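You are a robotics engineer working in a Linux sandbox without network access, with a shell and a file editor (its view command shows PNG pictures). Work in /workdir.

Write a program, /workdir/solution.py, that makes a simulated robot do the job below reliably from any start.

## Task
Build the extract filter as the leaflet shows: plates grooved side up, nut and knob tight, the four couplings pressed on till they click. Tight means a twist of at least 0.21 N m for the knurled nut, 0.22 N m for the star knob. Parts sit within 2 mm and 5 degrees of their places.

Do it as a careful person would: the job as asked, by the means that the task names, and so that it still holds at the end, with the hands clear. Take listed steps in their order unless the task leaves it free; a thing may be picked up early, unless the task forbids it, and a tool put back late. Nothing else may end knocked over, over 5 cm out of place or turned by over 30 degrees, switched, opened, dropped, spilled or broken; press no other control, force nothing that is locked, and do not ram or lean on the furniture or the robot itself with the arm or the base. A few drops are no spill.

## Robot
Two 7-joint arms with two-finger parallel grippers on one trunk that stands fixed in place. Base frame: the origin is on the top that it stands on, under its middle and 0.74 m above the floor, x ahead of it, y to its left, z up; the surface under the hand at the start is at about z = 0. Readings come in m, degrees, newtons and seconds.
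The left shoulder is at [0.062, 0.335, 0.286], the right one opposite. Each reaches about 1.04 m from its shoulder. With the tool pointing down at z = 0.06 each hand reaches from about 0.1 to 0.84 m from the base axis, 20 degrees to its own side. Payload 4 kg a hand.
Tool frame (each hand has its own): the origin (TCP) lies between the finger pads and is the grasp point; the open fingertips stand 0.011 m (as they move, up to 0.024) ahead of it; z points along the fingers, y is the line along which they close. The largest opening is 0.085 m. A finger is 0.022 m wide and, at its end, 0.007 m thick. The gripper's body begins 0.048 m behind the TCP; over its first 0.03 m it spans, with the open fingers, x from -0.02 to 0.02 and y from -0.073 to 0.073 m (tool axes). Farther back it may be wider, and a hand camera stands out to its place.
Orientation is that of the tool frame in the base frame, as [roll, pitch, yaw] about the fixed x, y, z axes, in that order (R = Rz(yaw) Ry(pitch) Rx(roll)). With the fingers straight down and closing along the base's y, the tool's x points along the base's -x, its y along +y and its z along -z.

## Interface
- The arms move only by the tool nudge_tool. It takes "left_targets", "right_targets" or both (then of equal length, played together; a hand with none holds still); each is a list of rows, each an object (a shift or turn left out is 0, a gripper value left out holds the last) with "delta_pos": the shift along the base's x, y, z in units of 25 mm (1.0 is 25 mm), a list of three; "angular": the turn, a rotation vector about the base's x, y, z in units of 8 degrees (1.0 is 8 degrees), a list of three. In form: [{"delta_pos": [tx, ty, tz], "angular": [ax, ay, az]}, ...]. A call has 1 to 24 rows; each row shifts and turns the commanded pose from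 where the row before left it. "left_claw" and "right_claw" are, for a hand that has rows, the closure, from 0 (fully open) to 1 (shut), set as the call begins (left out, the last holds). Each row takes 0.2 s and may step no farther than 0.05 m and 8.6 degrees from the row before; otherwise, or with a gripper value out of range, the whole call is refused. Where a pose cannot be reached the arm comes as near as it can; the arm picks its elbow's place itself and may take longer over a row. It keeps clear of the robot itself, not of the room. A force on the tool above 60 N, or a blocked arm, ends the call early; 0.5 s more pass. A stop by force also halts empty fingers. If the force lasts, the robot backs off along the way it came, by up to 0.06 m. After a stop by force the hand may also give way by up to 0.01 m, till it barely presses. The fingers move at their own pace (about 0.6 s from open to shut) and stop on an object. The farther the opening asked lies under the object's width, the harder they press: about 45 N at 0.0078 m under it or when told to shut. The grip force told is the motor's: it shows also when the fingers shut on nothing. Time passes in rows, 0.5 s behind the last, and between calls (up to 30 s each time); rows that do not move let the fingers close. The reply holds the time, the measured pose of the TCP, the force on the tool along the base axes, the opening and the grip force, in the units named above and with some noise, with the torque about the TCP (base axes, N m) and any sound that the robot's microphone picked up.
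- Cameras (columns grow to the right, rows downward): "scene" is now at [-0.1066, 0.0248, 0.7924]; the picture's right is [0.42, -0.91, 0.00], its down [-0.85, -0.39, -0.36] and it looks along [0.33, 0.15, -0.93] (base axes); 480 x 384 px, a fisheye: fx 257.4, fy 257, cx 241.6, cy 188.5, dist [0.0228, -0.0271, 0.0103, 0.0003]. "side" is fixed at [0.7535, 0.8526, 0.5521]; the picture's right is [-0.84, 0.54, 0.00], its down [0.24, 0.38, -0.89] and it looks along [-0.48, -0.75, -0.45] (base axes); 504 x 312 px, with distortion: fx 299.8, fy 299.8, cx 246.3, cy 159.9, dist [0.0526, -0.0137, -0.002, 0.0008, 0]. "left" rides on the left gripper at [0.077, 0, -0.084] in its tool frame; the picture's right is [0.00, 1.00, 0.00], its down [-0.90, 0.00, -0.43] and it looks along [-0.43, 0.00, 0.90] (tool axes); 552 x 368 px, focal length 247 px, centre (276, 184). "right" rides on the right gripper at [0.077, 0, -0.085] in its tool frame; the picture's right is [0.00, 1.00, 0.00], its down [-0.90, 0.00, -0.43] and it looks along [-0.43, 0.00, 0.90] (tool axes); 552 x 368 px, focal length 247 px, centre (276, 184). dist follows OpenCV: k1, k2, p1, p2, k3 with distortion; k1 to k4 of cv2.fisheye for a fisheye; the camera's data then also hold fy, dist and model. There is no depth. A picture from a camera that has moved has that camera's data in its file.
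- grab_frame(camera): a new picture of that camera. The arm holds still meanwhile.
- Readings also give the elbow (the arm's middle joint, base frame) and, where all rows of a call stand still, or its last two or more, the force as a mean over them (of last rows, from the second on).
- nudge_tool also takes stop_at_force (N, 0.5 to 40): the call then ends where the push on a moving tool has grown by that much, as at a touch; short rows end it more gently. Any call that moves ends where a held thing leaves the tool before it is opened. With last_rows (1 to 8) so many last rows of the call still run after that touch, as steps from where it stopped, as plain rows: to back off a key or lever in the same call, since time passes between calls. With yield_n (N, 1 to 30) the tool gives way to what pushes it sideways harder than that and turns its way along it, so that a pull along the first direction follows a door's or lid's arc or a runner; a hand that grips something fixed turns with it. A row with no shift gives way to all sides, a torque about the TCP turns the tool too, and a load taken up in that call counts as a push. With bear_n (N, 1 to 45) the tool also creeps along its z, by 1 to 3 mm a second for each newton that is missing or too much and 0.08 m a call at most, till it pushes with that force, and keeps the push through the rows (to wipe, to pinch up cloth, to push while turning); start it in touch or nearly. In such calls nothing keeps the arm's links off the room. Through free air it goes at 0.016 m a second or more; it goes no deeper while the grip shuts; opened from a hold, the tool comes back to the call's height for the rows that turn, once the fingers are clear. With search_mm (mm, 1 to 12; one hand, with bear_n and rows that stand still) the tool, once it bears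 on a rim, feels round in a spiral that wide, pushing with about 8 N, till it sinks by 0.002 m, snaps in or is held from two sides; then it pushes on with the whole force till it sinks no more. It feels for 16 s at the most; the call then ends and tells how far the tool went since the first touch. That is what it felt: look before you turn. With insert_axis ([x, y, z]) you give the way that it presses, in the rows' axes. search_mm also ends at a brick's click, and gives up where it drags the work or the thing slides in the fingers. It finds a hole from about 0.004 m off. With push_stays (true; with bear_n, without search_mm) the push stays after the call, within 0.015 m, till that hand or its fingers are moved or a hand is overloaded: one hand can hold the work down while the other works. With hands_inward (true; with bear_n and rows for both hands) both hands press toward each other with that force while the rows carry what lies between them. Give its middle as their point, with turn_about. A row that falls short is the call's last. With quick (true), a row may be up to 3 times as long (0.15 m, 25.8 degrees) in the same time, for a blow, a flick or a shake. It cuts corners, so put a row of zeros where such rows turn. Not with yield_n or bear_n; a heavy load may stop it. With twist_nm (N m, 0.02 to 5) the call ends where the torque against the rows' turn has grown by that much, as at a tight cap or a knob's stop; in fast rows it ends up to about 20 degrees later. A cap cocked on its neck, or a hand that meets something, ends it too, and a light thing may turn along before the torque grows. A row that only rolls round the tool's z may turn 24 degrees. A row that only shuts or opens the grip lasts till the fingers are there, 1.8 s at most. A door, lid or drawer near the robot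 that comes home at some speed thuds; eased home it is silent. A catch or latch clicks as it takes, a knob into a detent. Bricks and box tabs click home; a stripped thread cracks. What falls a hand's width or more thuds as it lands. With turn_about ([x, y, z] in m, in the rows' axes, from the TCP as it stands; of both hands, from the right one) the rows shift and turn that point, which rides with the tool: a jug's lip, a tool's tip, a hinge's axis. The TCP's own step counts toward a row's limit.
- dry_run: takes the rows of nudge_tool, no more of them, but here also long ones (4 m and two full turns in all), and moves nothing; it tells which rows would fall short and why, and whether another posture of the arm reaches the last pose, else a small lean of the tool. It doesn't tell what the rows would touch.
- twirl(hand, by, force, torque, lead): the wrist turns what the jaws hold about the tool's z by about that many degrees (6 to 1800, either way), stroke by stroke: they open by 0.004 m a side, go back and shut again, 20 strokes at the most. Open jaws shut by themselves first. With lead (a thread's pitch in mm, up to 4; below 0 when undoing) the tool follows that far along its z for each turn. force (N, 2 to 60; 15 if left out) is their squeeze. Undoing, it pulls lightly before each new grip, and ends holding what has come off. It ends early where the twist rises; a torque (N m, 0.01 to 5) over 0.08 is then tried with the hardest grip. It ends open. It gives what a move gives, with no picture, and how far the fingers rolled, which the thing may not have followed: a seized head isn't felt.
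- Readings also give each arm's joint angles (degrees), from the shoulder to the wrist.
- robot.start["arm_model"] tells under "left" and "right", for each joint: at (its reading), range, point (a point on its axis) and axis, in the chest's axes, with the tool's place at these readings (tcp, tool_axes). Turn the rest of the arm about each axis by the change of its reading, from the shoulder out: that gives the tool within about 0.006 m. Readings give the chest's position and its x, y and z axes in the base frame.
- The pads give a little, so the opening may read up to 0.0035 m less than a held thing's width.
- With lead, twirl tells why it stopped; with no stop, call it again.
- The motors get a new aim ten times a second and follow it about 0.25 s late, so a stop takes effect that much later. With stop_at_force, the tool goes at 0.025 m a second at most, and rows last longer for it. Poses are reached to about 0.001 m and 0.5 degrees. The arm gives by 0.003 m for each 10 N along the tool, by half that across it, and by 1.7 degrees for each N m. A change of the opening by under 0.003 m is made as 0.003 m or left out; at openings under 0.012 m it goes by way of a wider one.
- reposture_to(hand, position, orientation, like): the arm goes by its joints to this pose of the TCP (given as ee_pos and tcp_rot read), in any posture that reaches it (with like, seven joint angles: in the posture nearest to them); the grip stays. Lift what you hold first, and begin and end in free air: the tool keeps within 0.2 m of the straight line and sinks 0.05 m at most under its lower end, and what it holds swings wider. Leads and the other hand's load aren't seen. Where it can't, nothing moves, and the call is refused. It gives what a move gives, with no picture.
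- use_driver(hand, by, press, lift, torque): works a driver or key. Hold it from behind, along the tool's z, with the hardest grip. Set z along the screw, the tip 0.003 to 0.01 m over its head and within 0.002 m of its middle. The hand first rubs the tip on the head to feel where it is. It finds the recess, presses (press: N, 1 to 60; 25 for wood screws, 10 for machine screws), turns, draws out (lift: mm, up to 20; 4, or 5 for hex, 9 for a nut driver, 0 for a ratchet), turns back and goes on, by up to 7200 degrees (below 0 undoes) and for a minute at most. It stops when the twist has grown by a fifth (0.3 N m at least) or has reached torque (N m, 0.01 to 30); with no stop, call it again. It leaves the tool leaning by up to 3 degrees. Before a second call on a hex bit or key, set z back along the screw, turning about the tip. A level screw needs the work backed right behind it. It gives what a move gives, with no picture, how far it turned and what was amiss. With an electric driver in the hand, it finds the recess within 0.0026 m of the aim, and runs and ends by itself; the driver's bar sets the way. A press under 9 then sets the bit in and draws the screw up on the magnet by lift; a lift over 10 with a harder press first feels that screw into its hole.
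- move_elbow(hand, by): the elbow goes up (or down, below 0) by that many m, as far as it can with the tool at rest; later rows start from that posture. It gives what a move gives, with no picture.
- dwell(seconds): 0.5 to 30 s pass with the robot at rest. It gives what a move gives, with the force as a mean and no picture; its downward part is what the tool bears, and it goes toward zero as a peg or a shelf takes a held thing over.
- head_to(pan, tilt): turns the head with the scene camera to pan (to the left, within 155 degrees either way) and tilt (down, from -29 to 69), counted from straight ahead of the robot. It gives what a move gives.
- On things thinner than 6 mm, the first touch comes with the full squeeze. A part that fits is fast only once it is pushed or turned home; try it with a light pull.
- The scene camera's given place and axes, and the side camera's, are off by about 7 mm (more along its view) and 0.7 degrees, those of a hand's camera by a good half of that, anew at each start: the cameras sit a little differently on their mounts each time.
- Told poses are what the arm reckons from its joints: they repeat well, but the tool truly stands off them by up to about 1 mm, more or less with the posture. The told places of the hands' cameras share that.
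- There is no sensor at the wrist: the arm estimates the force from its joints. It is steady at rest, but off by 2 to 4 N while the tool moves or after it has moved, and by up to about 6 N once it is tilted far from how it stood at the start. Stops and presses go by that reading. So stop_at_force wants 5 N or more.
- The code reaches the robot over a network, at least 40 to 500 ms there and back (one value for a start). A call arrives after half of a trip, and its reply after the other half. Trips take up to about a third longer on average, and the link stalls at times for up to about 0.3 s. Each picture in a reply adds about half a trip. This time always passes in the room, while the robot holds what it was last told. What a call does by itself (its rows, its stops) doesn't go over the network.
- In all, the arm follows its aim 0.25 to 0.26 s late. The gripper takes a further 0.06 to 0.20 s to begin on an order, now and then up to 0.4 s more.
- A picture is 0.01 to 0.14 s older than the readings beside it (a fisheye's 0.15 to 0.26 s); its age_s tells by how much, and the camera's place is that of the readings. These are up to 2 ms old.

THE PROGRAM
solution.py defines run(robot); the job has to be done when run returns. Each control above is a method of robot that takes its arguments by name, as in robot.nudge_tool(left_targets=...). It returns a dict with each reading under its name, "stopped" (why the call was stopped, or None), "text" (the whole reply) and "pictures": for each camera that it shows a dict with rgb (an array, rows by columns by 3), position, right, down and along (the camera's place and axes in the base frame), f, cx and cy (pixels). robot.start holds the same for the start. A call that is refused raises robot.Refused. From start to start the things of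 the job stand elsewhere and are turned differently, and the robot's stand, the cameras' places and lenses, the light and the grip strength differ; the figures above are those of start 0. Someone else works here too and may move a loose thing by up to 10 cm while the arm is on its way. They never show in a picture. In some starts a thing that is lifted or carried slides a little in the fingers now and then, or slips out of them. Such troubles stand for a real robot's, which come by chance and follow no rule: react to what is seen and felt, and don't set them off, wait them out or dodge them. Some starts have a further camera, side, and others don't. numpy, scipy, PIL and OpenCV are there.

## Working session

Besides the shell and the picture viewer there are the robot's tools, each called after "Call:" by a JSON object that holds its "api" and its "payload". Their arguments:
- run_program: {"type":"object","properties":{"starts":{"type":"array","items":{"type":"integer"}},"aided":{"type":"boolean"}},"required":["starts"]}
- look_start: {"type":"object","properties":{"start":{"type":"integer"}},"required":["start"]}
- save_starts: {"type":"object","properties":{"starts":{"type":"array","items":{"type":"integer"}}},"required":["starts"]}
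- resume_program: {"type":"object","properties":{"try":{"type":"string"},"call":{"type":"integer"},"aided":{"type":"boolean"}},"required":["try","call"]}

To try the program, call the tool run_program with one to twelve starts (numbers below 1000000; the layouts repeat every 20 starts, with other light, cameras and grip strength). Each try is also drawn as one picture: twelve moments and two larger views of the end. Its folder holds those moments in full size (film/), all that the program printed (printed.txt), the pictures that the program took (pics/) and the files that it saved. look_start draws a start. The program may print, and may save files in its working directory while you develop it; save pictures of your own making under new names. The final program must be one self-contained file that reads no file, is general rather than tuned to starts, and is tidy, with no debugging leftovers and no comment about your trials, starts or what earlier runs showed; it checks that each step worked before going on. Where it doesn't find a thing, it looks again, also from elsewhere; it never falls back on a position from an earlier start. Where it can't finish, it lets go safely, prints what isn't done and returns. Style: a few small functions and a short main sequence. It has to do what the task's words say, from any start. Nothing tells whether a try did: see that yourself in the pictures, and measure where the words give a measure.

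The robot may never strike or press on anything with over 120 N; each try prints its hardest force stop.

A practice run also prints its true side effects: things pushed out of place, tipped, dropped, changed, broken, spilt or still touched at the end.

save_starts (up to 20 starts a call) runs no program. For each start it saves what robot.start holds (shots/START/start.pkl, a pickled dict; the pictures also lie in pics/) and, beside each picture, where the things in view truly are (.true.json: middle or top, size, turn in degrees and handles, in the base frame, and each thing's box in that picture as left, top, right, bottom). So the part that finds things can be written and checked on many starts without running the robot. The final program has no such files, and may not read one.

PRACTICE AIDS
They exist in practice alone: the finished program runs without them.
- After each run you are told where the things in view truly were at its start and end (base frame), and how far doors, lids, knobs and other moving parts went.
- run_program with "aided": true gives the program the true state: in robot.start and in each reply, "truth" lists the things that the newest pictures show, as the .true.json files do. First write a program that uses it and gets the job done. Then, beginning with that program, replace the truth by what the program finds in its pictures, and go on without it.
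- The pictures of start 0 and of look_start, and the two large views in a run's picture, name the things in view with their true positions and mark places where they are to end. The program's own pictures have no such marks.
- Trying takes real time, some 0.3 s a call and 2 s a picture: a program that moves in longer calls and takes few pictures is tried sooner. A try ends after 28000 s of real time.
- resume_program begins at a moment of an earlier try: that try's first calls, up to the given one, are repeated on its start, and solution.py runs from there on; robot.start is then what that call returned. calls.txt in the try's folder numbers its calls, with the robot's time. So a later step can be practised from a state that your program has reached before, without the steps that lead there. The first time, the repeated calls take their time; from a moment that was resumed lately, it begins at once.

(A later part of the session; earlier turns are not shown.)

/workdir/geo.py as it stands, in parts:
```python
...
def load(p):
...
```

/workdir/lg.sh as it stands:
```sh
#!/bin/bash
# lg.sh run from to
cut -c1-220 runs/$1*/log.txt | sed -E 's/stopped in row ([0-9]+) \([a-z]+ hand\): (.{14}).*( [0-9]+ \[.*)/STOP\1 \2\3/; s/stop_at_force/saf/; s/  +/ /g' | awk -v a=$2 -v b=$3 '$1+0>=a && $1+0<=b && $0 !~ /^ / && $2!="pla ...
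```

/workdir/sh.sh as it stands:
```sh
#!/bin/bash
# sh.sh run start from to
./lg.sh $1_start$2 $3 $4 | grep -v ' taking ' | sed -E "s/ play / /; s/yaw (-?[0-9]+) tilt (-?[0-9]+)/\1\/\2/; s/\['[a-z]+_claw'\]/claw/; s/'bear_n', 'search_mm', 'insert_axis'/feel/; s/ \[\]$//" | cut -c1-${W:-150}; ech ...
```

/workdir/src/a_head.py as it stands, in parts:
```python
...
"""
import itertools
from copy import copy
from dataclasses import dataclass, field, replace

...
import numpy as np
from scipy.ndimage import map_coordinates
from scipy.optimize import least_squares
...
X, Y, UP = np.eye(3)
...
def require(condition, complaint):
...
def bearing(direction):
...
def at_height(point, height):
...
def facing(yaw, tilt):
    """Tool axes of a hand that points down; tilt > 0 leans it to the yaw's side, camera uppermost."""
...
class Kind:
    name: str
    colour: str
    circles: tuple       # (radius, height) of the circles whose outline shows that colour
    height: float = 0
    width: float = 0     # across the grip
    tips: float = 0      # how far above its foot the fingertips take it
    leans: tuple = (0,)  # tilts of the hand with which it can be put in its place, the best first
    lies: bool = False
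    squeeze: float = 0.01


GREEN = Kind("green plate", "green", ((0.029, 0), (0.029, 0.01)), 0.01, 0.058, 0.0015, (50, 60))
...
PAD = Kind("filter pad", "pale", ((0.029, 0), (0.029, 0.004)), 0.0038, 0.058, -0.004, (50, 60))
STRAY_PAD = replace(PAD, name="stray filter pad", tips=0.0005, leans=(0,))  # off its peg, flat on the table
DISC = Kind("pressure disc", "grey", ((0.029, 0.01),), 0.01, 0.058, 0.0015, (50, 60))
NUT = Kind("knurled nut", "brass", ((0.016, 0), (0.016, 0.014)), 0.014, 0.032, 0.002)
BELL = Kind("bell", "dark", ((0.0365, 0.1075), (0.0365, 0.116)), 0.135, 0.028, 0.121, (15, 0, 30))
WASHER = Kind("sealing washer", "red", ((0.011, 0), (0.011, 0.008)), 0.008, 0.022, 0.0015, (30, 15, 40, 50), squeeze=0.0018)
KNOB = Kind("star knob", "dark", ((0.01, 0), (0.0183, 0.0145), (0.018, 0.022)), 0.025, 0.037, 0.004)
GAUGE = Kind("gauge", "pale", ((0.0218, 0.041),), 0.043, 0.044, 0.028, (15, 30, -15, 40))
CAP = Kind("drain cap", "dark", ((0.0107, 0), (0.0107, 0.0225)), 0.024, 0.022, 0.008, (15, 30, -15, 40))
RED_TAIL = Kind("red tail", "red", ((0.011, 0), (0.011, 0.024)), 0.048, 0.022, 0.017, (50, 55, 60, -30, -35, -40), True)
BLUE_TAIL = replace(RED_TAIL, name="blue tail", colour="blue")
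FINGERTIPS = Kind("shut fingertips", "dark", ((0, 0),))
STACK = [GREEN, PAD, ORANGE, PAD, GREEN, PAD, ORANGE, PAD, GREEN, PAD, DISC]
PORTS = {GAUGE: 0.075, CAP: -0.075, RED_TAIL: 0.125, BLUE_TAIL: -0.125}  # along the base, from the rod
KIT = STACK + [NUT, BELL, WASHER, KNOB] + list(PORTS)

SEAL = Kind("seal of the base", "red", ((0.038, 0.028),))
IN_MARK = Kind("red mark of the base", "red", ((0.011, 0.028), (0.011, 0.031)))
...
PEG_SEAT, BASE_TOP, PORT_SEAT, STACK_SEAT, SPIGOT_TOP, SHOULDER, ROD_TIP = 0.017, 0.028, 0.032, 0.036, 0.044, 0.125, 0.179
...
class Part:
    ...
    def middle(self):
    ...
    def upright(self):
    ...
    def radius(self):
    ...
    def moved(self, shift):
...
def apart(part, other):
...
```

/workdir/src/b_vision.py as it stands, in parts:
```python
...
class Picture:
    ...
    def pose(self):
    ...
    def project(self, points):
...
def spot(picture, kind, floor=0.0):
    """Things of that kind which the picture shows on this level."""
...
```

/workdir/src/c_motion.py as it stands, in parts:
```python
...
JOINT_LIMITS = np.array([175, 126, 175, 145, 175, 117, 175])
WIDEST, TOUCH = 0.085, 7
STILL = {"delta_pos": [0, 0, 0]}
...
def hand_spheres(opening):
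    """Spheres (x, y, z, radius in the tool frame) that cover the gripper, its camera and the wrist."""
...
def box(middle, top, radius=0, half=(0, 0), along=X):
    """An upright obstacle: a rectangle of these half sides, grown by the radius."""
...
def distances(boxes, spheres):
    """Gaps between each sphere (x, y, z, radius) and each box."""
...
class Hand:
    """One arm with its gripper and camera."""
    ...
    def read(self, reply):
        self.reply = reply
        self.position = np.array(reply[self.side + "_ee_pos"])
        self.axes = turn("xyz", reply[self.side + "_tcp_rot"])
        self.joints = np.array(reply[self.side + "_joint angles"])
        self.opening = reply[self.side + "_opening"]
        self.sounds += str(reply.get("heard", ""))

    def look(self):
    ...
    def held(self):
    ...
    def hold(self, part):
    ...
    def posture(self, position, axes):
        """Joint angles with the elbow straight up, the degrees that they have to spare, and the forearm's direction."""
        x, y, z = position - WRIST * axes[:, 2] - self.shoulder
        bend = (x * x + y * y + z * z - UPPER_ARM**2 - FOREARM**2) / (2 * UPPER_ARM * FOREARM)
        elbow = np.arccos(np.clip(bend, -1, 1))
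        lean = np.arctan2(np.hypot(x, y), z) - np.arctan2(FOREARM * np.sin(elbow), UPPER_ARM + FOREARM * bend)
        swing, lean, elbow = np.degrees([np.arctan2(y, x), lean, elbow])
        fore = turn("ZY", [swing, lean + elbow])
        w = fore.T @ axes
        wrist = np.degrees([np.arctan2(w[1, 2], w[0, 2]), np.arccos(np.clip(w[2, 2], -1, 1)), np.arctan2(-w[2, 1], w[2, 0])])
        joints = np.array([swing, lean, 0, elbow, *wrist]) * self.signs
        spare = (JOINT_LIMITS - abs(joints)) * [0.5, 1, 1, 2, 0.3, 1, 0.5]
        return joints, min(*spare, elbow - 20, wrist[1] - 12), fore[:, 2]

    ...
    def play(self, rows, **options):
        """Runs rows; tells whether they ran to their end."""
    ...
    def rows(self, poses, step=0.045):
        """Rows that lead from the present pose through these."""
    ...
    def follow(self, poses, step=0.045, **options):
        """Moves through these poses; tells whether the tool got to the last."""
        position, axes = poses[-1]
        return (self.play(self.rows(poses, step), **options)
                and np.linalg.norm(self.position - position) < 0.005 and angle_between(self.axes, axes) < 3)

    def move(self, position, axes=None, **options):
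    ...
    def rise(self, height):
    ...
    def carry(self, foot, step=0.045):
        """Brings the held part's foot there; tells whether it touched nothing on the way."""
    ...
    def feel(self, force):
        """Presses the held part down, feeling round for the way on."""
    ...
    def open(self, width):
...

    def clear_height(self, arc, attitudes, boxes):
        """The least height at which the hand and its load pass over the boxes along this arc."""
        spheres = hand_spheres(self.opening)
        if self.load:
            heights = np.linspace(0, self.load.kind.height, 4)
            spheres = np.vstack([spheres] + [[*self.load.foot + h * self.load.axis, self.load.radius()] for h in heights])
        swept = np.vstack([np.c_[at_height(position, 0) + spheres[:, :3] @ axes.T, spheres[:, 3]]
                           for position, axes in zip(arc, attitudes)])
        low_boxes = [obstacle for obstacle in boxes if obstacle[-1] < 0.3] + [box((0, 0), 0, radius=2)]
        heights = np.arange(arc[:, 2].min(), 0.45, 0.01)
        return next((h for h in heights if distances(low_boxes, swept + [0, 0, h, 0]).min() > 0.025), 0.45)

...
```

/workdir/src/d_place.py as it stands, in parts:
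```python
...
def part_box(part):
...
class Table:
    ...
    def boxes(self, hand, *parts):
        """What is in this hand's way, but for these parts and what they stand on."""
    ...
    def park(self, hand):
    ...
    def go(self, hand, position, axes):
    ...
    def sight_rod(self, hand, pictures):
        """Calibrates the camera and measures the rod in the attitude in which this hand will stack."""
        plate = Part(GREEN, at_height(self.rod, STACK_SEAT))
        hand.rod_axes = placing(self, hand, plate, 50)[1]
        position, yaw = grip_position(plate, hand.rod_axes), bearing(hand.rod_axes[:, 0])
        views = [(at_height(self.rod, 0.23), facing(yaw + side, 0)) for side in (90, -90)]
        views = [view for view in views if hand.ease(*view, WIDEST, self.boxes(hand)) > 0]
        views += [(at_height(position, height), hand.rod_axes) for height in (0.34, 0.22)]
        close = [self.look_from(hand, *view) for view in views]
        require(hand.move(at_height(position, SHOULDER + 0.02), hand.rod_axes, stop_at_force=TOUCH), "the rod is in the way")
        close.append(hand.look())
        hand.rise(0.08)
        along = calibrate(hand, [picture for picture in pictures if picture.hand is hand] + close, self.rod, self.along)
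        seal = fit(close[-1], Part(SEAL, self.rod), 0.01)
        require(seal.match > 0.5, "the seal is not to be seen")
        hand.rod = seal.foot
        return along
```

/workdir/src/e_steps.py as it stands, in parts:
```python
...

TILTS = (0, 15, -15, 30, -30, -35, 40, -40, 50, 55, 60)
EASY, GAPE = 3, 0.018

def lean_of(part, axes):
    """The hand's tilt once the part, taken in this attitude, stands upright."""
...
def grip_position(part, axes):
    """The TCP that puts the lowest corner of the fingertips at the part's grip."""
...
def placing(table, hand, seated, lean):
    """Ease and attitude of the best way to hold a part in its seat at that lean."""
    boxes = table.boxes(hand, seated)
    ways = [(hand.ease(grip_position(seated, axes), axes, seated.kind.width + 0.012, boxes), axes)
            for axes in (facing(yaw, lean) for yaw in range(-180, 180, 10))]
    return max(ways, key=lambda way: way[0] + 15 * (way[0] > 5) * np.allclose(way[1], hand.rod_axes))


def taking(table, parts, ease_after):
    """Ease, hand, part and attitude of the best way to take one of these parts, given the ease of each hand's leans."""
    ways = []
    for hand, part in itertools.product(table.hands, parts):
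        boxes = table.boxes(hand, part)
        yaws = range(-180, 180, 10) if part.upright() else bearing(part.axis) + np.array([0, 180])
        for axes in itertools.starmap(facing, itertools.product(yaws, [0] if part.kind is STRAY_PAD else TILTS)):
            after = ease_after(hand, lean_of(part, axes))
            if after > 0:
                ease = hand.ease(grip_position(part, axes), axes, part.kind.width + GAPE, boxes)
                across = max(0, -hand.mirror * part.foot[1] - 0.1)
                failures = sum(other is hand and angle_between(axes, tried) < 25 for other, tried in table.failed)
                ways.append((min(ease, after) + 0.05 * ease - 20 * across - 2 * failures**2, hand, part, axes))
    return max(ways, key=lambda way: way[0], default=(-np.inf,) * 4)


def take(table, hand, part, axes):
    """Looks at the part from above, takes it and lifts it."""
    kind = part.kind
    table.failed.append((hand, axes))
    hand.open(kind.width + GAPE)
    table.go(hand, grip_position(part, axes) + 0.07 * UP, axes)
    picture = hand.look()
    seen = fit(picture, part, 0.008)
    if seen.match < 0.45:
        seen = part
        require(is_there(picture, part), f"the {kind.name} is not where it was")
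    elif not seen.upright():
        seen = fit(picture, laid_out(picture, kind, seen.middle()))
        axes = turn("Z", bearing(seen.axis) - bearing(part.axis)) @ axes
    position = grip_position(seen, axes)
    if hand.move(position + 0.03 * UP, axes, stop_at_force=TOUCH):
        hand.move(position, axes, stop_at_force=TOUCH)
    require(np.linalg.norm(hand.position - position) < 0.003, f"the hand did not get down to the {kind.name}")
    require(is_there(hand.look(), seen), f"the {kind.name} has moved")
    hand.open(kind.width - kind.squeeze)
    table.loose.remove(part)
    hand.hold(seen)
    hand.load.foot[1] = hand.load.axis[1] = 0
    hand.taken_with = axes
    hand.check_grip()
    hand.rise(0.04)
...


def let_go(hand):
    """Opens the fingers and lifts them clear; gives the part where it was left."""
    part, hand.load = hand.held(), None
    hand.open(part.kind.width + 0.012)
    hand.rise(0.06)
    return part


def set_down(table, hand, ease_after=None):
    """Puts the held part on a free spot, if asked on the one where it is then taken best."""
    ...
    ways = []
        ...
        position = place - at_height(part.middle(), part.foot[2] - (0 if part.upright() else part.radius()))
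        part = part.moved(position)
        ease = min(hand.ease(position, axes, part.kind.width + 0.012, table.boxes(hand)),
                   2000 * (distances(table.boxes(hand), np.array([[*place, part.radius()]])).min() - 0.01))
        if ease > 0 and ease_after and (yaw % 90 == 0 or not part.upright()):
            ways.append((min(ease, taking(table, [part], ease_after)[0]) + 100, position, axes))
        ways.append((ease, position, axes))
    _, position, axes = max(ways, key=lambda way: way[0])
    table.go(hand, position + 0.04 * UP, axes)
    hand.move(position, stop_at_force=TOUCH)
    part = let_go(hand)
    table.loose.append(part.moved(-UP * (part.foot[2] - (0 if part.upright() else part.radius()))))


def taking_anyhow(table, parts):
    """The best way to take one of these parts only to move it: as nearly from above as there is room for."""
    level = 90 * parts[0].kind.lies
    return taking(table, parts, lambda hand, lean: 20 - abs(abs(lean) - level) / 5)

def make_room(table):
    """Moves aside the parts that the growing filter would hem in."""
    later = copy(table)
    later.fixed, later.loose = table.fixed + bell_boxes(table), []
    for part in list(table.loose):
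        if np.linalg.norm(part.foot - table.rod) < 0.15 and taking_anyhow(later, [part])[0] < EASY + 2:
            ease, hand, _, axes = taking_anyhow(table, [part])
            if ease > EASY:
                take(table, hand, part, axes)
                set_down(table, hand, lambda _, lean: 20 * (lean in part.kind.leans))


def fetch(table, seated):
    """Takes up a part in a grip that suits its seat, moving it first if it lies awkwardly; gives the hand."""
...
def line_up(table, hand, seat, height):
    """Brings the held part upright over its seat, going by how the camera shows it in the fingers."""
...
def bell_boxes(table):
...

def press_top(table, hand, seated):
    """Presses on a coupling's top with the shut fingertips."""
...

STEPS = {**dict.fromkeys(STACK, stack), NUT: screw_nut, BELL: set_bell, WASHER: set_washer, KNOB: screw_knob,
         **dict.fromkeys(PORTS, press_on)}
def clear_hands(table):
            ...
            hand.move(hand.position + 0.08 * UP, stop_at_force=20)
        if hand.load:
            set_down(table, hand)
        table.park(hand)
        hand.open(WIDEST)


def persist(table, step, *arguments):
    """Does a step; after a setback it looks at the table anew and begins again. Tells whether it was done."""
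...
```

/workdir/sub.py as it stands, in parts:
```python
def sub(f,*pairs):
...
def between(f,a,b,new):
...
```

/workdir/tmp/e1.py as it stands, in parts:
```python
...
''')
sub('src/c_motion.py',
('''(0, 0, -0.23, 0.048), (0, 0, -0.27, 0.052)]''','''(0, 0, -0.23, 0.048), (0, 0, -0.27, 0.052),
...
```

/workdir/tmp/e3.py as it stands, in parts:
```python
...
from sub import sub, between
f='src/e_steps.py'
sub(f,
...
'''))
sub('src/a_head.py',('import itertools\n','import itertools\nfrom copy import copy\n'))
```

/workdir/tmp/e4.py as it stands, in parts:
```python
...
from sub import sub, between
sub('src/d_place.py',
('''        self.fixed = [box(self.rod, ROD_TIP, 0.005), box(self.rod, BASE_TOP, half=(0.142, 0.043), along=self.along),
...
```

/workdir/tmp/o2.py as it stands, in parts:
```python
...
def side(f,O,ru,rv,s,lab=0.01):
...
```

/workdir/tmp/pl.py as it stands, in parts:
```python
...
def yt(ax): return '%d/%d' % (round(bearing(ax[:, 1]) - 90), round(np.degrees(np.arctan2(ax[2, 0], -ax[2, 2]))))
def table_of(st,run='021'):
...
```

View /workdir/tmp/m.png

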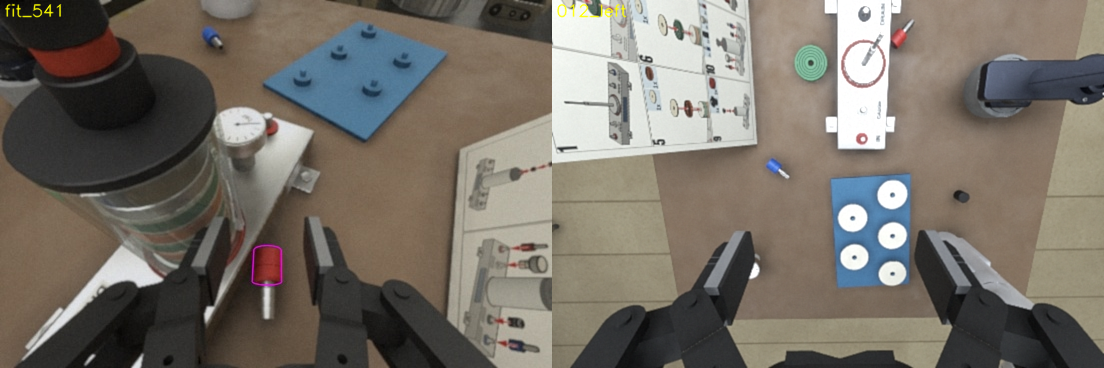

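```bash
cd /workdir && W=140 ./sh.sh 022 38 684 692;  W=140 ./sh.sh 022 38 720 724; W=140 ./sh.sh 022 38 797 805; grep -A3 -E '^(74|82|83)[0-9] gather' runs/022_start38/log.txt | grep -v placing | cut -c1-80; grep -h 'not in the fingers' runs/0*/printed.txt | sort | uniq -c; grep -l 'not in the fingers' runs/0*/printed.txt | tr '\n' ' '
```

```text
684 fit is_there drain cap [-0.0157 0.3023 0.0015] shift mm [ 0.9 -0.4 1.5] match 0.00
685 l 1575.6 [-0.0223 0.2978 0.0336] 39/-40 F [-1.0, -1.5, 1.5] op 0.0216 40.2 1 claw
686 l 1576.5 [-0.0225 0.2981 0.0738] 39/-40 F [0.1, -1.5, 1.3] op 0.0216 40.0 foot [-0.0168 0.3029 0.0402] 1
688 l 1584.0 [-0.0911 0.2283 0.0734] -268/-38 F [-1.2, -1.9, -1.1] op 0.0216 41.2 foot [-0.089 0.2351 0.0397] 28
689 l 1584.9 [-0.0911 0.2283 0.0734] -268/-38 F [-1.2, -1.9, -1.1] op 0.0216 39.5 foot [-0.089 0.2351 0.0397] 16
690 l 1585.8 [-0.0911 0.2283 0.0734] -268/-38 F [-1.2, -1.9, -1.1] op 0.0216 40.6 foot [-0.089 0.2351 0.0397] 6
692 l 1586.8 [-0.0911 0.2283 0.0734] -268/-38 F [-1.2, -1.9, -1.1] op 0.0216 41.0 foot [-0.089 0.2351 0.0397] 16
692 !!! Setback: the left arm found no way to its place

720 l 1609.4 [-0.0911 0.2283 0.0734] -268/-38 F [-0.8, -1.9, -1.3] op 0.0216 40.5 foot [-0.089 0.2351 0.0397] 6
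722 l 1610.5 [-0.0911 0.2283 0.0734] -268/-38 F [-1.0, -2.0, -1.3] op 0.0216 40.4 foot [-0.089 0.2351 0.0397] 12
722 !!! Setback: the left arm found no way to its place
722 !!! SKIPPED drain cap
723 !!! Setback: the drain cap is not in the fingers
724 l 1612.8 [-0.0911 0.2283 0.0734] -268/-38 F [-0.9, -2.0, -1.2] op 0.0396 0.0 2 ['saf']

797 l 1765.8 [0.4392 0.4118 0.0984] -84/-39 F [-1.3, 1.1, 1.9] op 0.0405 0.1 15
797 travel [-55.8 45.9 -27.5 103.8 -19. 54.8 -49.2] [-38. 42. 0. 105. -38. 63. -31.]
798 fit take blue tail [0.438 0.3887 0.011 ] shift mm [-2.8 0.7 0. ] match 0.75
798 fit take blue tail [0.4384 0.3888 0.011 ] shift mm [0. 0.1 0. ] match 0.75
799 l 1768.4 [0.434 0.4127 0.0569] -82/-39 F [-1.9, 0.8, 1.6] op 0.0405 0.0 1 ['saf']
800 l 1770.3 [0.4351 0.4124 0.0282] -82/-40 F [-1.2, 1.1, 1.8] op 0.0405 0.1 1 ['saf']
801 fit is_there blue tail [0.4384 0.3889 0.0106] shift mm [-0. 0.1 -0.4] match 0.71
802 l 1771.9 [0.4352 0.4126 0.0286] -82/-40 F [-1.0, 1.3, 2.2] op 0.022 37.8 1 claw
803 l 1772.8 [0.4359 0.4133 0.0684] -82/-40 F [-2.3, 1.5, 0.5] op 0.0196 2.1 foot [0.4392 0.3896 0.0508] 1
804 !!! Setback: the blue tail is not in the fingers
805 l 1777.4 [0.4364 0.4137 0.1586] -82/-40 F [-1.7, 2.0, 1.7] op 0.0123 0.0 2 ['saf']

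745 gather 
   red tail [0.3537 0.4335 0.011 ] 40 1.00 
   blue tail [0.4094 0.3956 0.011 ] -84 1.00
--
832 gather 
   blue tail [0.4274 0.3585 0.011 ] 68 1.00
      1 360 Setback: the filter pad is not in the fingers
      1 412 Setback: the filter pad is not in the fingers
      1 479 Setback: the red tail is not in the fingers
      1 487 Setback: the star knob is not in the fingers
      1 718 Setback: the star knob is not in the fingers
      1 723 Setback: the drain cap is not in the fingers
      1 804 Setback: the blue tail is not in the fingers
runs/021_start2/printed.txt runs/021_start6/printed.txt runs/022_start30/printed.txt runs/022_start38/printed.txt 
```

```bash
cd /workdir && grep -h 'taking' runs/022_start38/log.txt | grep 'cap' | sed -E 's/  +/ /g' | head -3; grep -m1 -A22 gather runs/022_start38/log.txt | grep cap; cat > solution.py <<'E'
import numpy as np
def run(robot):
    s=robot.start
    print(s['text'][:900]); print(s['left_joint angles'], s['left_elbow'])
    def mv(d,a=(0,0,0),n=2):
        r=robot.nudge_tool(left_targets=[{'delta_pos':list(d),'angular':list(a)}]*n)
        print(d,a,r['left_ee_pos'],r['left_joint angles'],r['text'][:200].replace('\n',' '))
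    mv((0,0,1)); mv((-1,0,0)); mv((0,1,0)); mv((0,-1,0)); mv((1,0,0))
    try:
        r=robot.reposture_to(hand='left',position=[.34,.56,.4],orientation=[180,-12,-90]); print('rep',r['left_ee_pos'])
    except robot.Refused as e: print('refused',e)
E
```

```text
676 taking -1.2 left drain cap [-0.0149 0.3023 -0. ] yaw -210 tilt 40
676 taking 12.8 left drain cap [-0.0149 0.3023 -0. ] yaw 40 tilt -40
686 taking 11.8 left drain cap [ 0.2 -0.2 0. ] yaw 20 tilt 15
   drain cap [-0.01    0.3014 -0.    ] 0 1.00
```

Call:
{"api": "resume_program", "payload": {"try": "022_start38", "call": 688}}

```text
start 38: the program ran to its end; ended at 1581 s after 6 calls; force stops 1, the hardest at 97 N; side effects: none; picture: runs/023_start38/film.png
truly, at the start (base frame, m): outlet plate middle [0.219, -0.318, 0.005], turned 148.0 degrees; inlet plate middle [0.154, 0.057, 0.005], turned 68.0 degrees; filter pad middle [0.182, 0.405, 0.019], turned -94.0 degrees; outlet plate middle [0.028, -0.222, 0.005], turned -125.0 degrees; filter pad middle [0.175, 0.317, 0.019], turned -94.0 degrees; inlet plate middle [0.251, -0.152, 0.005], turned -179.0 degrees; filter pad middle [0.265, 0.443, 0.019], turned -94.0 degrees; outlet plate middle [0.117, -0.141, 0.005], turned 81.0 degrees; filter pad middle [0.258, 0.355, 0.019], turned -94.0 degrees; pressure disc middle [0.412, -0.264, 0.005], turned 172.0 degrees; filter bell middle [0.349, -0.033, 0.068], turned -9.0 degrees; sealing washer middle [0.473, -0.218, 0.004], turned -5.0 degrees; knurled nut middle [0.098, -0.441, 0.007], turned 154.0 degrees; star knob middle [0.324, -0.281, 0.013], turned -142.0 degrees; inlet tail middle [0.371, 0.448, 0.011], turned 39.0 degrees; pressure gauge middle [0.487,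 0.415, 0.021], turned 149.0 degrees
truly, at the end (base frame, m): outlet plate middle [0.219, -0.318, 0.005], turned 148.0 degrees; inlet plate middle [0.154, 0.057, 0.005], turned 68.0 degrees; filter pad middle [0.24, 0.06, 0.08], turned -31.0 degrees; outlet plate middle [0.239, 0.06, 0.069], turned 104.0 degrees; filter pad middle [0.24, 0.06, 0.048], turned -55.0 degrees; inlet plate middle [0.24, 0.06, 0.055], turned -85.0 degrees; filter pad middle [0.24, 0.06, 0.062], turned 158.0 degrees; outlet plate middle [0.24, 0.06, 0.041], turned 121.0 degrees; filter pad middle [0.24, 0.06, 0.076], turned 39.0 degrees; pressure disc middle [0.414, -0.281, 0.005], turned 171.0 degrees; filter bell middle [0.349, -0.033, 0.068], turned -9.0 degrees; sealing washer middle [0.473, -0.217, 0.004], turned -5.0 degrees; knurled nut middle [0.24, 0.06, 0.123], turned 124.0 degrees; star knob middle [0.324, -0.281, 0.013], turned -142.0 degrees; inlet tail middle [0.371, 0.448, 0.011], turned 39.0 degrees; pressure gauge middle [0.506, 0.423, 0.018], turned 133.0 degrees
time_s: 1560.8
left_ee_pos: [0.4177, -0.2428, 0.5798]
left_tcp_rot: [165.5, 38.6, 69.1]
left_contact_force: [-1.8, 0.0, 2.7]
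left_torque: [0.2, -0.18, 0.23]
left_opening: 0.0117
left_finger_force: 0.1
left_joint angles: [47.5, 42.7, 38.4, 2.2, -64.0, 101.8, -133.5]
left_elbow: [0.26, 0.1219, 0.5919]
left hand out of reach, approached as far as the arm can: row 1 (row 1: joint 4 at its end (1 is at the shoulder); short by 0.037 m and 0.0 degrees)
right_ee_pos: [0.3417, -0.5598, 0.413]
right_tcp_rot: [167.7, -0.8, 172.4]
right_contact_force: [-2.1, 1.0, -0.7]
right_torque: [-0.16, -0.27, -0.24]
right_opening: 0.0847
right_finger_force: 0.0
right_joint angles: [-91.3, 39.7, -97.5, 72.5, 28.8, 108.3, 175.4]
right_elbow: [0.041, -0.594, 0.6139]
left joints allow a turn about the tool's z of: [300.0, -40.0]
chest position: [0.0001, -0.0001, 0.2859]
chest axes: [[1.0, 0.0, 0.0], [0.0, 1.0, 0.0]
[47.5, 42.7, 38.4, 2.2, -64.0, 101.8, -133.5] [0.26, 0.1219, 0.5919]
(0, 0, 1) (0, 0, 0) [0.4172, -0.2427, 0.5822] [47.2, 42.8, 38.3, 1.4, -64.2, 101.9, -134.0] time_s: 1561.9 left_ee_pos: [0.4172, -0.2427, 0.5822] left_tcp_rot: [165.3, 38.7, 69.1] left_contact_force: [-1.5, 0.6, 2.0] left_torque: [0.07, -0.13, 0.13] left_opening: 0.0117 left_finger_force: 0.
(-1, 0, 0) (0, 0, 0) [0.3686, -0.2424, 0.5818] [63.5, 31.2, 42.0, 29.6, -53.8, 93.0, -124.1] time_s: 1564.1 left_ee_pos: [0.3686, -0.2424, 0.5818] left_tcp_rot: [165.3, 38.7, 69.1] left_contact_force: [-2.4, 1.3, 2.9] left_torque: [0.03, -0.2, 0.33] left_opening: 0.0117 left_finger_force: 0.1
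(0, 1, 0) (0, 0, 0) [0.3684, -0.1925, 0.5816] [66.1, 23.7, 42.5, 43.0, -49.9, 90.4, -117.2] time_s: 1565.2 left_ee_pos: [0.3684, -0.1925, 0.5816] left_tcp_rot: [165.3, 38.8, 69.1] left_contact_force: [-1.6, 1.0, 1.4] left_torque: [-0.03, -0.05, 0.14] left_opening: 0.0117 left_finger_force: 0
(0, -1, 0) (0, 0, 0) [0.369, -0.242, 0.5819] [63.0, 31.2, 40.6, 29.2, -52.8, 93.0, -124.5] time_s: 1566.3 left_ee_pos: [0.369, -0.242, 0.5819] left_tcp_rot: [165.4, 38.6, 69.1] left_contact_force: [-1.2, 1.8, 2.5] left_torque: [0.0, -0.04, 0.13] left_opening: 0.0117 left_finger_force: 0.1 l
(1, 0, 0) (0, 0, 0) [0.4182, -0.2429, 0.5814] [47.4, 42.5, 35.2, 2.5, -60.8, 101.5, -133.3] time_s: 1567.6 left_ee_pos: [0.4182, -0.2429, 0.5814] left_tcp_rot: [165.3, 38.7, 69.0] left_contact_force: [-1.8, 1.0, 0.2] left_torque: [-0.15, -0.23, 0.2] left_opening: 0.0117 left_finger_force: 0.
rep [0.3407, 0.5595, 0.4001]
```

```bash
cd /workdir && cat sub.py && cp -r src src_022 && python3 - <<'E'
from sub import *
A,C,D,E='src/a_head.py','src/c_motion.py','src/d_place.py','src/e_steps.py'
sub(A,("import itertools\n","import itertools\nfrom contextlib import suppress\n"),
 ("from scipy.ndimage import map_coordinates","from scipy.ndimage import map_coordinates, maximum_filter1d"),
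 ("    lies: bool = False\n","    lies: bool = False\n    tilts: tuple = (0, 15, -15, 30, -30, -35, 40, -40, 50, 55, 60)  # those with which it can be taken\n"),
 ("tips=0.0005, leans=(0,))  # off its peg, flat on the table","tips=0.0005, leans=(0,), tilts=(0,))  # flat on the table"),
 ("KIT = STACK + [NUT, BELL, WASHER, KNOB] + list(PORTS)\n","KIT = STACK + [NUT, BELL, WASHER, KNOB] + list(PORTS)\nKINDS = {kind.name: kind for kind in KIT + [STRAY_PAD]}\n"))
sub(C,("WIDEST, TOUCH = 0.085, 7","WIDEST, CLEARANCE, TOUCH = 0.085, 0.025, 7"),
 ("""        self.opening = reply[self.side + "_opening"]
""","""        self.opening = reply[self.side + "_opening"]
        self.force = np.array(reply[self.side + "_contact_force"])
"""),
 ("        return joints, min(*spare, elbow - 20, wrist[1] - 12), fore[:, 2]","        return joints, min(*spare, elbow - 20, wrist[1] - 12, 95 + self.mirror * swing), fore[:, 2]"),
 ("""        return (self.play(self.rows(poses, step), **options)
                and""","""        return (all(self.play(self.rows(poses[first:first + 14], step), **options) for first in range(0, len(poses), 14))
                and"""))
s=open(C).read(); s=s[:s.index("    def clear_height(")]+'''    def clear_height(self, position, axes, boxes):
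        """The least height over this place at which the hand and its load keep clear of the table and the low boxes."""
        spheres = hand_spheres(self.opening)
        if self.load:
            heights = np.linspace(0, self.load.kind.height, 4)
            spheres = np.vstack([spheres] + [[*self.load.foot + h * self.load.axis, self.load.radius()] for h in heights])
        low = np.vstack([boxes[boxes[:, -1] < 0.3], box((0, 0), 0, radius=2)])
        offsets, reach = spheres[:, :3] @ axes.T, spheres[:, 3:] + CLEARANCE
        beside = distances(low, np.array([[*(position + offset)[:2], -1, 0] for offset in offsets])).clip(0)
        return (low[:, -1] + np.sqrt((reach**2 - beside**2).clip(0)) - offsets[:, 2:])[beside < reach].max()

    def route(self, position, axes, boxes, pull):
        """Poses that swing over the boxes to this one or above it, drawn toward the shoulder by that share on the way."""
        goal = self.posture(position, axes)[0]
        shares = np.sin(np.linspace(0, np.pi / 2, int(abs(goal - self.joints).max() / 5) + 4))[:, None]**2
        path, attitudes = map(np.array, zip(*map(self.forward, self.joints + shares * (goal - self.joints))))
        path += (1 - shares) * (self.position - path[0]) + shares * (position - path[-1])
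        path += pull * np.sin(np.pi * shares) * (self.shoulder - path)
        attitudes[0], attitudes[-1] = self.axes, axes
        heights = np.maximum(maximum_filter1d([self.clear_height(*pose, boxes) for pose in zip(path, attitudes)], 3),
                             self.position[2] + shares[:, 0] * (position[2] - self.position[2]))
        path[:, 2] = np.minimum(np.maximum.accumulate(heights), np.maximum.accumulate(heights[::-1])[::-1])
        return list(zip(path, attitudes))

    def travel(self, position, axes, boxes):
        """Takes the easiest route to this pose and comes down to it, feeling its way where the room is tight."""
        def merit(route):
            return np.mean([min(8, self.ease(*pose, self.opening, boxes)) - 5 * pose[0][2] for pose in route])

        route = max((self.route(position, axes, boxes, pull) for pull in (0, 0.12, 0.25, 0.4, -0.2)), key=merit)
        above = route[-1][0]
        if not self.follow(route) and np.linalg.norm(self.position - above) < 0.05:
            self.move(above, axes)
        if np.linalg.norm(self.position - above) > 0.02 or abs(self.posture(above, axes)[0] - self.joints).max() > 60:
            self.reposture(above, axes)
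        if above[2] > position[2] or np.linalg.norm(self.position - position) > 0.005:
            require(self.move(position, axes, stop_at_force=2 * TOUCH), f"the {self.side} hand did not reach its place")

    def reposture(self, position, axes):
        """Takes the planned posture by the joints, well above this pose, and comes down to it."""
        self.move(at_height(self.position, max(0.33, self.position[2])))
        high = at_height(position, max(0.3, position[2] + 0.03))
        with suppress(self.robot.Refused):
            self.read(self.robot.reposture_to(hand=self.side, position=list(high), like=list(self.posture(high, axes)[0]),
                                              orientation=list(Rotation.from_matrix(axes).as_euler("xyz", degrees=True))))
        require(np.linalg.norm((self.position - position)[:2]) < 0.05, f"the {self.side} arm found no way to its place")
        self.move(position, axes)

'''
open(C,'w').write(s)
sub(D,("for height in (0.34, 0.22)]","for height in (0.3, 0.22)]"))
sub(E,("TILTS = (0, 15, -15, 30, -30, -35, 40, -40, 50, 55, 60)\nEASY, GAPE = 3, 0.018","EASY, GAPE = 3, 0.012"),
 ("seated.kind.width + 0.012, boxes)","seated.kind.width + GAPE, boxes)"),
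 ("[0] if part.kind is STRAY_PAD else TILTS","part.kind.tilts"),
 ("    table.loose.remove(part)\n","    table.loose = [other for other in table.loose if apart(other, part) > 0.005]\n"),
 ("    part, hand.load = hand.held(), None\n    hand.open(part.kind.width + 0.012)\n    hand.rise(0.06)\n    return part\n","    hand.open(hand.release().kind.width + GAPE)\n    hand.rise(0.06)\n") if 0 else ("hand.open(part.kind.width + 0.012)","hand.open(part.kind.width + GAPE)"),
 ("""        part = part.moved(position)
        ease = min(hand.ease(position, axes, part.kind.width + 0.012, table.boxes(hand)),""","""        part = replace(part.moved(position), kind=KINDS[part.kind.name])
        ease = min(hand.ease(position, axes, part.kind.width + GAPE, table.boxes(hand)),"""),
 ("""            ways.append((min(ease, taking(table, [part], ease_after)[0]) + 100, position, axes))
        ways.append((ease, position, axes))
    _, position, axes = max(ways, key=lambda way: way[0])""","""            ease = min(ease, taking(table, [part], ease_after)[0]).clip(-20) + 100
        ways.append((ease, position, axes, part))
    _, position, axes, part = max(ways, key=lambda way: way[0])""".replace("min(ease, taking(table, [part], ease_after)[0]).clip(-20)","np.clip(taking(table, [part], ease_after)[0], -20, ease)")),
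 ("""    part = let_go(hand)
    table.loose.append(part.moved(-UP * (part.foot[2] - (0 if part.upright() else part.radius()))))
""","""    let_go(hand)
    table.loose.append(part)
"""),
 ('''    """Opens the fingers and lifts them clear; gives the part where it was left."""
    part, hand.load = hand.held(), None
    hand.open(part.kind.width + GAPE)
    hand.rise(0.06)
    return part
''','''    kind, hand.load = hand.load.kind, None
    hand.open(kind.width + GAPE)
    hand.rise(0.06)
'''),
 ('''    """The best way to take one of these parts only to move it: as nearly from above as there is room for."""
    level = 90 * parts[0].kind.lies
    return taking(table, parts, lambda''','''    """The best way to take one of these parts only to move it: from above if there is room, a tail also by its barb."""
    level = 90 * parts[0].kind.lies
    barbs = [replace(part, kind=replace(part.kind, width=0.009, tips=0.038, tilts=(0,))) for part in parts if level]
    return taking(table, parts + barbs, lambda'''),
 ('''    later.fixed, later.loose = table.fixed + bell_boxes(table), []
''','''    later.loose = [Part(kind, port_seat(table, table.rod, kind)) for kind in (GAUGE, CAP)]
    later.fixed = table.fixed + bell_boxes(table)
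'''),
 ('''            ease, hand, _, axes = taking_anyhow(table, [part])
            if ease > EASY:
                take(table, hand, part, axes)
                set_down(table, hand, lambda _, lean: 20 * (lean in part.kind.leans))
''','''            ease, hand, *way = taking_anyhow(table, [part])
            if ease > 0:
                take(table, hand, *way)
                set_down(table, hand, lambda _, lean: 20 * (lean in part.kind.leans))
'''),
 ('''        if hand.load:
            set_down(table, hand)
        table.park(hand)
''','''        table.park(hand)
        if hand.load:
            set_down(table, hand)
            table.park(hand)
'''))
between(E,"def press_top(","STEPS = {",'''def port_seat(table, rod, kind):
    return at_height(rod + PORTS[kind] * table.along, PORT_SEAT)


def click_home(table, hand, seated):
    """Presses on a coupling's top with the shut fingertips, a little harder each time; tells whether it clicked."""
    top = Part(FINGERTIPS, seated.foot + seated.kind.height * UP)
    _, axes = max((placing(table, hand, top, lean) for lean in (0, 15, -15, 30)), key=lambda way: min(way[0], 8))
    position = grip_position(top, axes)
    hand.open(0)
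    table.go(hand, position + 0.04 * UP, axes)
    hand.move(position + 0.012 * UP, axes, stop_at_force=TOUCH)
    for _ in range(16):
        if "snap" in hand.sounds or hand.force[2] > 50 or hand.position[2] < position[2] - 0.006:
            break
        shift = at_height((position - hand.position) / 3, -0.003)
        hand.play([{"delta_pos": list(shift / 3 / 0.025)}] * 3)
    hand.rise(0.07)
    return "snap" in hand.sounds


def press_on(table, kind):
    """Sets a coupling on its spigot and presses it till it clicks."""
    hand = fetch(table, Part(kind, port_seat(table, table.rod, kind)))
    seated = Part(kind, port_seat(table, hand.rod, kind))
    line_up(table, hand, seated.foot, SPIGOT_TOP)
    hand.sounds = ""
    hand.carry(at_height(seated.foot, SPIGOT_TOP + 0.003))
    hand.carry(seated.foot + 0.004 * UP, 0.002)
    for _ in range(2):
        if hand.held().foot[2] > SPIGOT_TOP - 0.004:
            hand.feel(10)
    require(hand.held().foot[2] < SPIGOT_TOP - 0.002, f"the {kind.name} did not go onto its spigot")
    let_go(hand)
    table.fixed.append(part_box(seated))
    require("snap" in hand.sounds or any(click_home(table, hand, seated) for _ in range(3)), f"the {kind.name} did not click")


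''')
E
./build.sh dev/log.py; python3 -c "import solution"; grep -n "STEPS = " src/e_steps.py; sed -n '/^def set_down/,/^def taking_anyhow/p' src/e_steps.py
```

```text
def sub(f,*pairs):
    s=open(f).read()
    for a,b in pairs:
        assert s.count(a)==1,(f,a,s.count(a)); s=s.replace(a,b)
    open(f,'w').write(s)
def between(f,a,b,new):
    s=open(f).read(); i=s.index(a); j=s.index(b,i+1) if b else len(s); open(f,'w').write(s[:i]+new+s[j:])
1076 solution.py
283:STEPS = {**dict.fromkeys(STACK, stack), NUT: screw_nut, BELL: set_bell, WASHER: set_washer, KNOB: screw_knob,
def set_down(table, hand, ease_after=None):
    """Puts the held part on a free spot, if asked on the one where it is then taken best."""
    spots = np.array([[x, y, 0, 0] for x in np.arange(0.2, 0.46, 0.04) for y in np.arange(-0.4, 0.41, 0.04)])
    room = distances(table.boxes(hand), spots).min(axis=1) + 0.1 * hand.mirror * spots[:, 1]
    ways = []
    for place, yaw in itertools.product(spots[np.argsort(-room)[:30:3], :3], range(0, 360, 30)):
        axes = turn("Z", yaw) @ hand.taken_with
        part = hand.load.turned(axes)
        position = place - at_height(part.middle(), part.foot[2] - (0 if part.upright() else part.radius()))
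        part = replace(part.moved(position), kind=KINDS[part.kind.name])
        ease = min(hand.ease(position, axes, part.kind.width + GAPE, table.boxes(hand)),
                   2000 * (distances(table.boxes(hand), np.array([[*place, part.radius()]])).min() - 0.01))
        if ease > 0 and ease_after and (yaw % 90 == 0 or not part.upright()):
            ease = np.clip(taking(table, [part], ease_after)[0], -20, ease) + 100
        ways.append((ease, position, axes, part))
    _, position, axes, part = max(ways, key=lambda way: way[0])
    table.go(hand, position + 0.04 * UP, axes)
    hand.move(position, stop_at_force=TOUCH)
    let_go(hand)
    table.loose.append(part)


def taking_anyhow(table, parts):
```

```bash
cd /workdir && head -12 tmp/rp.py | cut -c1-160; cat > tmp/pl2.py <<'E'
exec(open('tmp/pl.py').read().split("if __name__")[0])
from multiprocessing import Pool
def one(st):
    t,P=table_of(st,'021' if st<20 else '022'); out=[]; tag=['']; rows=[0]
    def travel(h,position,axes,boxes):
        def merit(route): return np.mean([min(8, h.ease(*pose, h.opening, boxes)) - 5 * pose[0][2] for pose in route])
        route = max((h.route(position, axes, boxes, pull) for pull in (0, 0.12, 0.25, 0.4, -0.2)), key=merit)
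        sp=[h.posture(*p)[1] for p in route]; rows[0]+=len(h.rows(route))
        gap=min(h.ease(*p,h.opening,boxes[boxes[:,-1]>.3]) if 0 else 9 for p in route[:1])
        room=9
        for p,a in route:
            s=hand_spheres(h.opening); s[:,:3]=p+s[:,:3]@a.T; room=min(room,distances(boxes[boxes[:,-1]>.3],s).min())
        J=np.array([h.posture(*p)[0] for p in route]); jump=abs(np.diff(J,axis=0)).max()
        if min(sp[1:])<-1 or room<0.0 or jump>40: out.append('[%s %s sp%d@%d/%d z%.2f room%d jump%d]'%(tag[0],h.side[0],min(sp),np.argmin(sp),len(sp),max(p[2] for p,_ in route),room*1000,jump))
        h.position,h.axes,h.joints=position,axes,h.posture(position,axes)[0]
    Hand.travel=travel
    def mv(h,position,axes=None,**k):
        h.position=position; h.axes=h.axes if axes is None else axes; h.joints=h.posture(h.position,h.axes)[0]; return True
    Hand.move=mv; Hand.open=lambda h,w:setattr(h,'opening',w)
    def take(table,h,part,axes):
        h.open(part.kind.width+GAPE); p=grip_position(part,axes); table.go(h,p+.07*UP,axes); h.move(p); h.open(part.kind.width)
        table.loose=[o for o in table.loose if apart(o,part)>.005]; h.hold(part); h.taken_with=axes; h.rise(.04)
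        e=h.ease(p,axes,part.kind.width+GAPE,table.boxes(h,part))
        if e<4 or part.kind.width==.009: out.append('take %s %s e%d %s w%d'%(tag[0],h.side[0],e,yt(axes),part.kind.width*1000))
    globals()['take']=take
    _sd=globals().setdefault('_sd0',set_down)
    def sd(table,h,e=None): out.append('moved '+h.load.kind.name); _sd(table,h,e)
    globals()['set_down']=sd
    for h in t.hands:
        h.rod=t.rod; h.move(np.array([.3,.12*h.mirror,.38]),facing(90*h.mirror,12)); tag[0]='sight'
        plate=Part(GREEN,at_height(t.rod,STACK_SEAT)); position,yaw=grip_position(plate,h.rod_axes),bearing(h.rod_axes[:,0])
        views=[(at_height(t.rod,.23),facing(yaw+s,0)) for s in (90,-90)]; views=[v for v in views if h.ease(*v,WIDEST,t.boxes(h))>0]
        for v in views+[(at_height(position,z),h.rod_axes) for z in (.3,.22)]: t.go(h,*v)
    tag[0]='room'; make_room(t); z=.036
    for k in KIT:
        tag[0]=k.name.split()[-1][:4]
        seat=at_height(t.rod+PORTS.get(k,0)*t.along,{NUT:.122,BELL:.028,WASHER:.163,KNOB:.177}.get(k,.032 if k in PORTS else z)); z+=k.height
        try: h=fetch(t,Part(k,seat))
        except Setback as e: out.append('!!%s'%e); continue
        e,axes=placing(t,h,Part(k,seat),min(k.leans,key=lambda l:abs(l-lean_of(h.load,np.eye(3)))))
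        if e<3: out.append('place %s e%d'%(tag[0],e))
        t.go(h,at_height(seat,(SPIGOT_TOP if k in PORTS else ROD_TIP)+.02)-axes@h.load.foot,axes); h.move(seat-axes@h.load.foot); let_go(h)
        if k in STACK or k in PORTS: t.fixed.append(part_box(Part(k,seat)))
        if k is BELL: t.fixed+=bell_boxes(t)
        if k in PORTS:
            top=Part(FINGERTIPS,seat+k.height*UP); e,ax=max((placing(t,h,top,l) for l in (0,15,-15,30)),key=lambda w:min(w[0],8))
            if e<6 or abs(ax[2,0])>.1: out.append('top %s e%d %s'%(tag[0],e,yt(ax)))
            h.open(0); t.go(h,grip_position(top,ax)+.04*UP,ax)
    tag[0]='park'
    for h in t.hands: t.park(h)
    return '%d rows %d: '%(st,rows[0])+'; '.join(out)
if __name__=='__main__':
    with Pool(10,maxtasksperchild=1) as p:
        for r in p.imap(one,list(map(int,sys.argv[1:])) or list(range(10))+list(range(30,40))): print(r)
E
nproc; time OMP_NUM_THREADS=1 python3 tmp/pl2.py 2>&1 | cut -c1-520
```

```text
import sys,glob,re,pickle,os; sys.path.insert(0,'.')
from geo import load
for f in sorted(glob.glob('src/*.py')): exec(open(f).read())
np.set_printoptions(suppress=True,precision=4,linewidth=200)
class H: pass
def open_run(name):
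    d=glob.glob('runs/%s'%name)[0]; log=open(d+'/log.txt').read(); hands={}; P={}
    for side in ('left','right'):
        h=hands[side]=H(); h.side=side; h.mount=np.zeros(6)
        m=re.findall(r'calibrate %s \[(.*?)\] \[(.*?)\]'%side,log)
        if m: h.mount=np.r_[np.array(m[-1][0].split(),float)/1000,np.radians(np.array(m[-1][1].split(),float))]
        fs=[f for f in sorted(glob.glob(d+'/pics/*_%s.png'%side)) if '/000_' not in f]
2
0 rows 2273: moved orange plate; moved red tail
1 rows 1983: moved orange plate
2 rows 2346: [sight r sp-1@0/34 z0.43 room164 jump3]; [plat r sp-1@68/69 z0.22 room27 jump9]; [plat r sp-2@1/22 z0.26 room27 jump358]; take plat r e3 -260/50 w58; moved red tail; moved blue tail
3 rows 2455: moved green plate; [pad l sp-1@65/66 z0.40 room100 jump7]; [pad l sp-2@1/71 z0.25 room98 jump359]; [plat r sp-1@65/66 z0.40 room18 jump7]; moved green plate; [pad l sp-1@65/66 z0.40 room97 jump7]; [pad l sp-2@0/70 z0.25 room44 jump7]; top gaug e9 40/15; moved red tail; top tail e9 -60/15
4 rows 2544: moved green plate; [pad l sp-1@69/70 z0.19 room124 jump7]; [pad l sp-2@0/35 z0.25 room34 jump8]; moved red tail; take tail r e39 -158/0 w9; moved blue tail
5 rows 1946: take plat l e3 -100/50 w58
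6 rows 2091: [sight r sp-2@1/33 z0.42 room153 jump359]; moved green plate; moved star knob; moved blue tail
7 rows 1836: [plat r sp-1@12/13 z0.22 room74 jump18]; [plat r sp-2@0/67 z0.26 room75 jump7]; moved star knob
8 rows 2544: [sight r sp-2@4/32 z0.42 room158 jump358]; moved green plate; moved star knob; moved red tail
9 rows 2059: moved star knob; [tail l sp-1@0/17 z0.14 room28 jump7]; moved blue tail
30 rows 1681: [sight r sp-1@39/40 z0.23 room146 jump7]; moved orange plate; [pad l sp-1@15/16 z0.40 room113 jump7]; [pad l sp-2@2/69 z0.25 room49 jump358]; [pad l sp-1@21/22 z0.17 room142 jump6]; [pad l sp-2@0/68 z0.25 room58 jump7]; [tail l sp-1@32/33 z0.40 room150 jump8]; !!the blue tail is out of reach
31 rows 2039: moved orange plate; moved star knob; moved blue tail
32 rows 2434: [plat r sp-1@26/34 z0.21 room41 jump357]; [plat r sp-1@9/34 z0.26 room50 jump355]; take disc r e3 -100/50 w58; [disc r sp-1@4/26 z0.26 room43 jump356]; moved knurled nut
33 rows 2222: [sight r sp-2@38/39 z0.23 room103 jump7]; [sight r sp-2@0/64 z0.30 room62 jump8]; [plat l sp-1@0/66 z0.40 room71 jump7]; [plat r sp-2@26/27 z0.40 room43 jump8]; take plat r e3 -240/50 w58; [pad l sp-1@16/17 z0.22 room97 jump7]; [pad l sp-2@1/71 z0.25 room37 jump359]; top gaug e9 40/15; moved red tail; top tail e9 -60/15
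34 rows 1754: moved knurled nut; !!no bell is to be seen; !!the red tail is out of reach
35 rows 2492: take room l e4 -244/0 w9; moved red tail; [plat r sp-1@15/16 z0.40 room91 jump6]; take plat r e3 -100/50 w58; [plat r sp-2@0/29 z0.26 room25 jump8]; [disc r sp-2@21/30 z0.22 room40 jump355]; [disc r sp-1@8/30 z0.26 room45 jump354]; moved knurled nut
36 rows 2454: [sight r sp-13@21/22 z0.30 room19 jump9]; [sight r sp-13@0/6 z0.30 room9 jump23]; [plat r sp-3@0/59 z0.40 room23 jump8]; [pad l sp-1@70/71 z0.19 room126 jump7]; [pad l sp-2@1/35 z0.25 room35 jump359]; [pad l sp-2@70/71 z0.18 room118 jump7]; [pad l sp-1@0/39 z0.25 room32 jump8]; [pad l sp-1@32/33 z0.20 room36 jump8]; take pad l e3 -230/50 w58; take pad l e3 -60/50 w58; [pad l sp-2@3/70 z0.25 room39 jump358]; moved red tail
37 rows 2428: moved green plate; moved star knob; moved blue tail
38 rows 2408: moved orange plate; moved green plate; [pad l sp-1@30/31 z0.17 room76 jump7]; [pad l sp-2@0/69 z0.25 room36 jump7]; take nut r e2 -170/-40 w32; moved knurled nut; moved drain cap; [tail l sp-1@35/36 z0.12 room30 jump7]; [tail l sp-2@1/17 z0.14 room23 jump359]; moved blue tail
39 rows 2055: moved star knob
real	1m40.380s
user	3m14.245s
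sys	0m2.882s
```

```bash
cd /workdir && cat > tmp/t1.py <<'E'
exec(open('tmp/pl.py').read().split("if __name__")[0])
ims=[]
for st,kind in ((30,BLUE_TAIL),(34,RED_TAIL)):
    t,P=table_of(st,'022'); part=[p for p in t.loose if p.kind is kind][0]; print(st,part.foot,bearing(part.axis))
    row=[]
    for pic in P:
        c=pic.project(part.middle())
        if 20<c[0]<530 and 20<c[1]<350:
            s=[p for p in spot(pic,kind) if apart(p,part)<.02]; print('  ',pic.hand.side,[(round(bearing(p.axis)),round(p.match,2)) for p in s])
            row.append(cv2.resize(cv2.getRectSubPix(pic.rgb[:,:,::-1].copy(),(110,110),tuple(map(float,c))),None,fx=2,fy=2,interpolation=cv2.INTER_CUBIC))
    ims.append(np.hstack((row+[row[0]*0]*5)[:5]))
cv2.imwrite('tmp/m.png',np.vstack(ims))
E
python3 tmp/t1.py; grep -m2 -A22 gather runs/022_start34/log.txt | grep -E 'bell|gather'
```

```text
30 [0.06   0.2422 0.011 ] 35.674571733796924
   left [(20, np.float64(0.85))]
   left [(36, np.float64(0.96))]
34 [ 0.1677 -0.0876  0.011 ] 12.845039927426422
   left [(13, np.float64(0.94))]
   right [(0, np.float64(0.69))]
16 gather 
46 gather 
```

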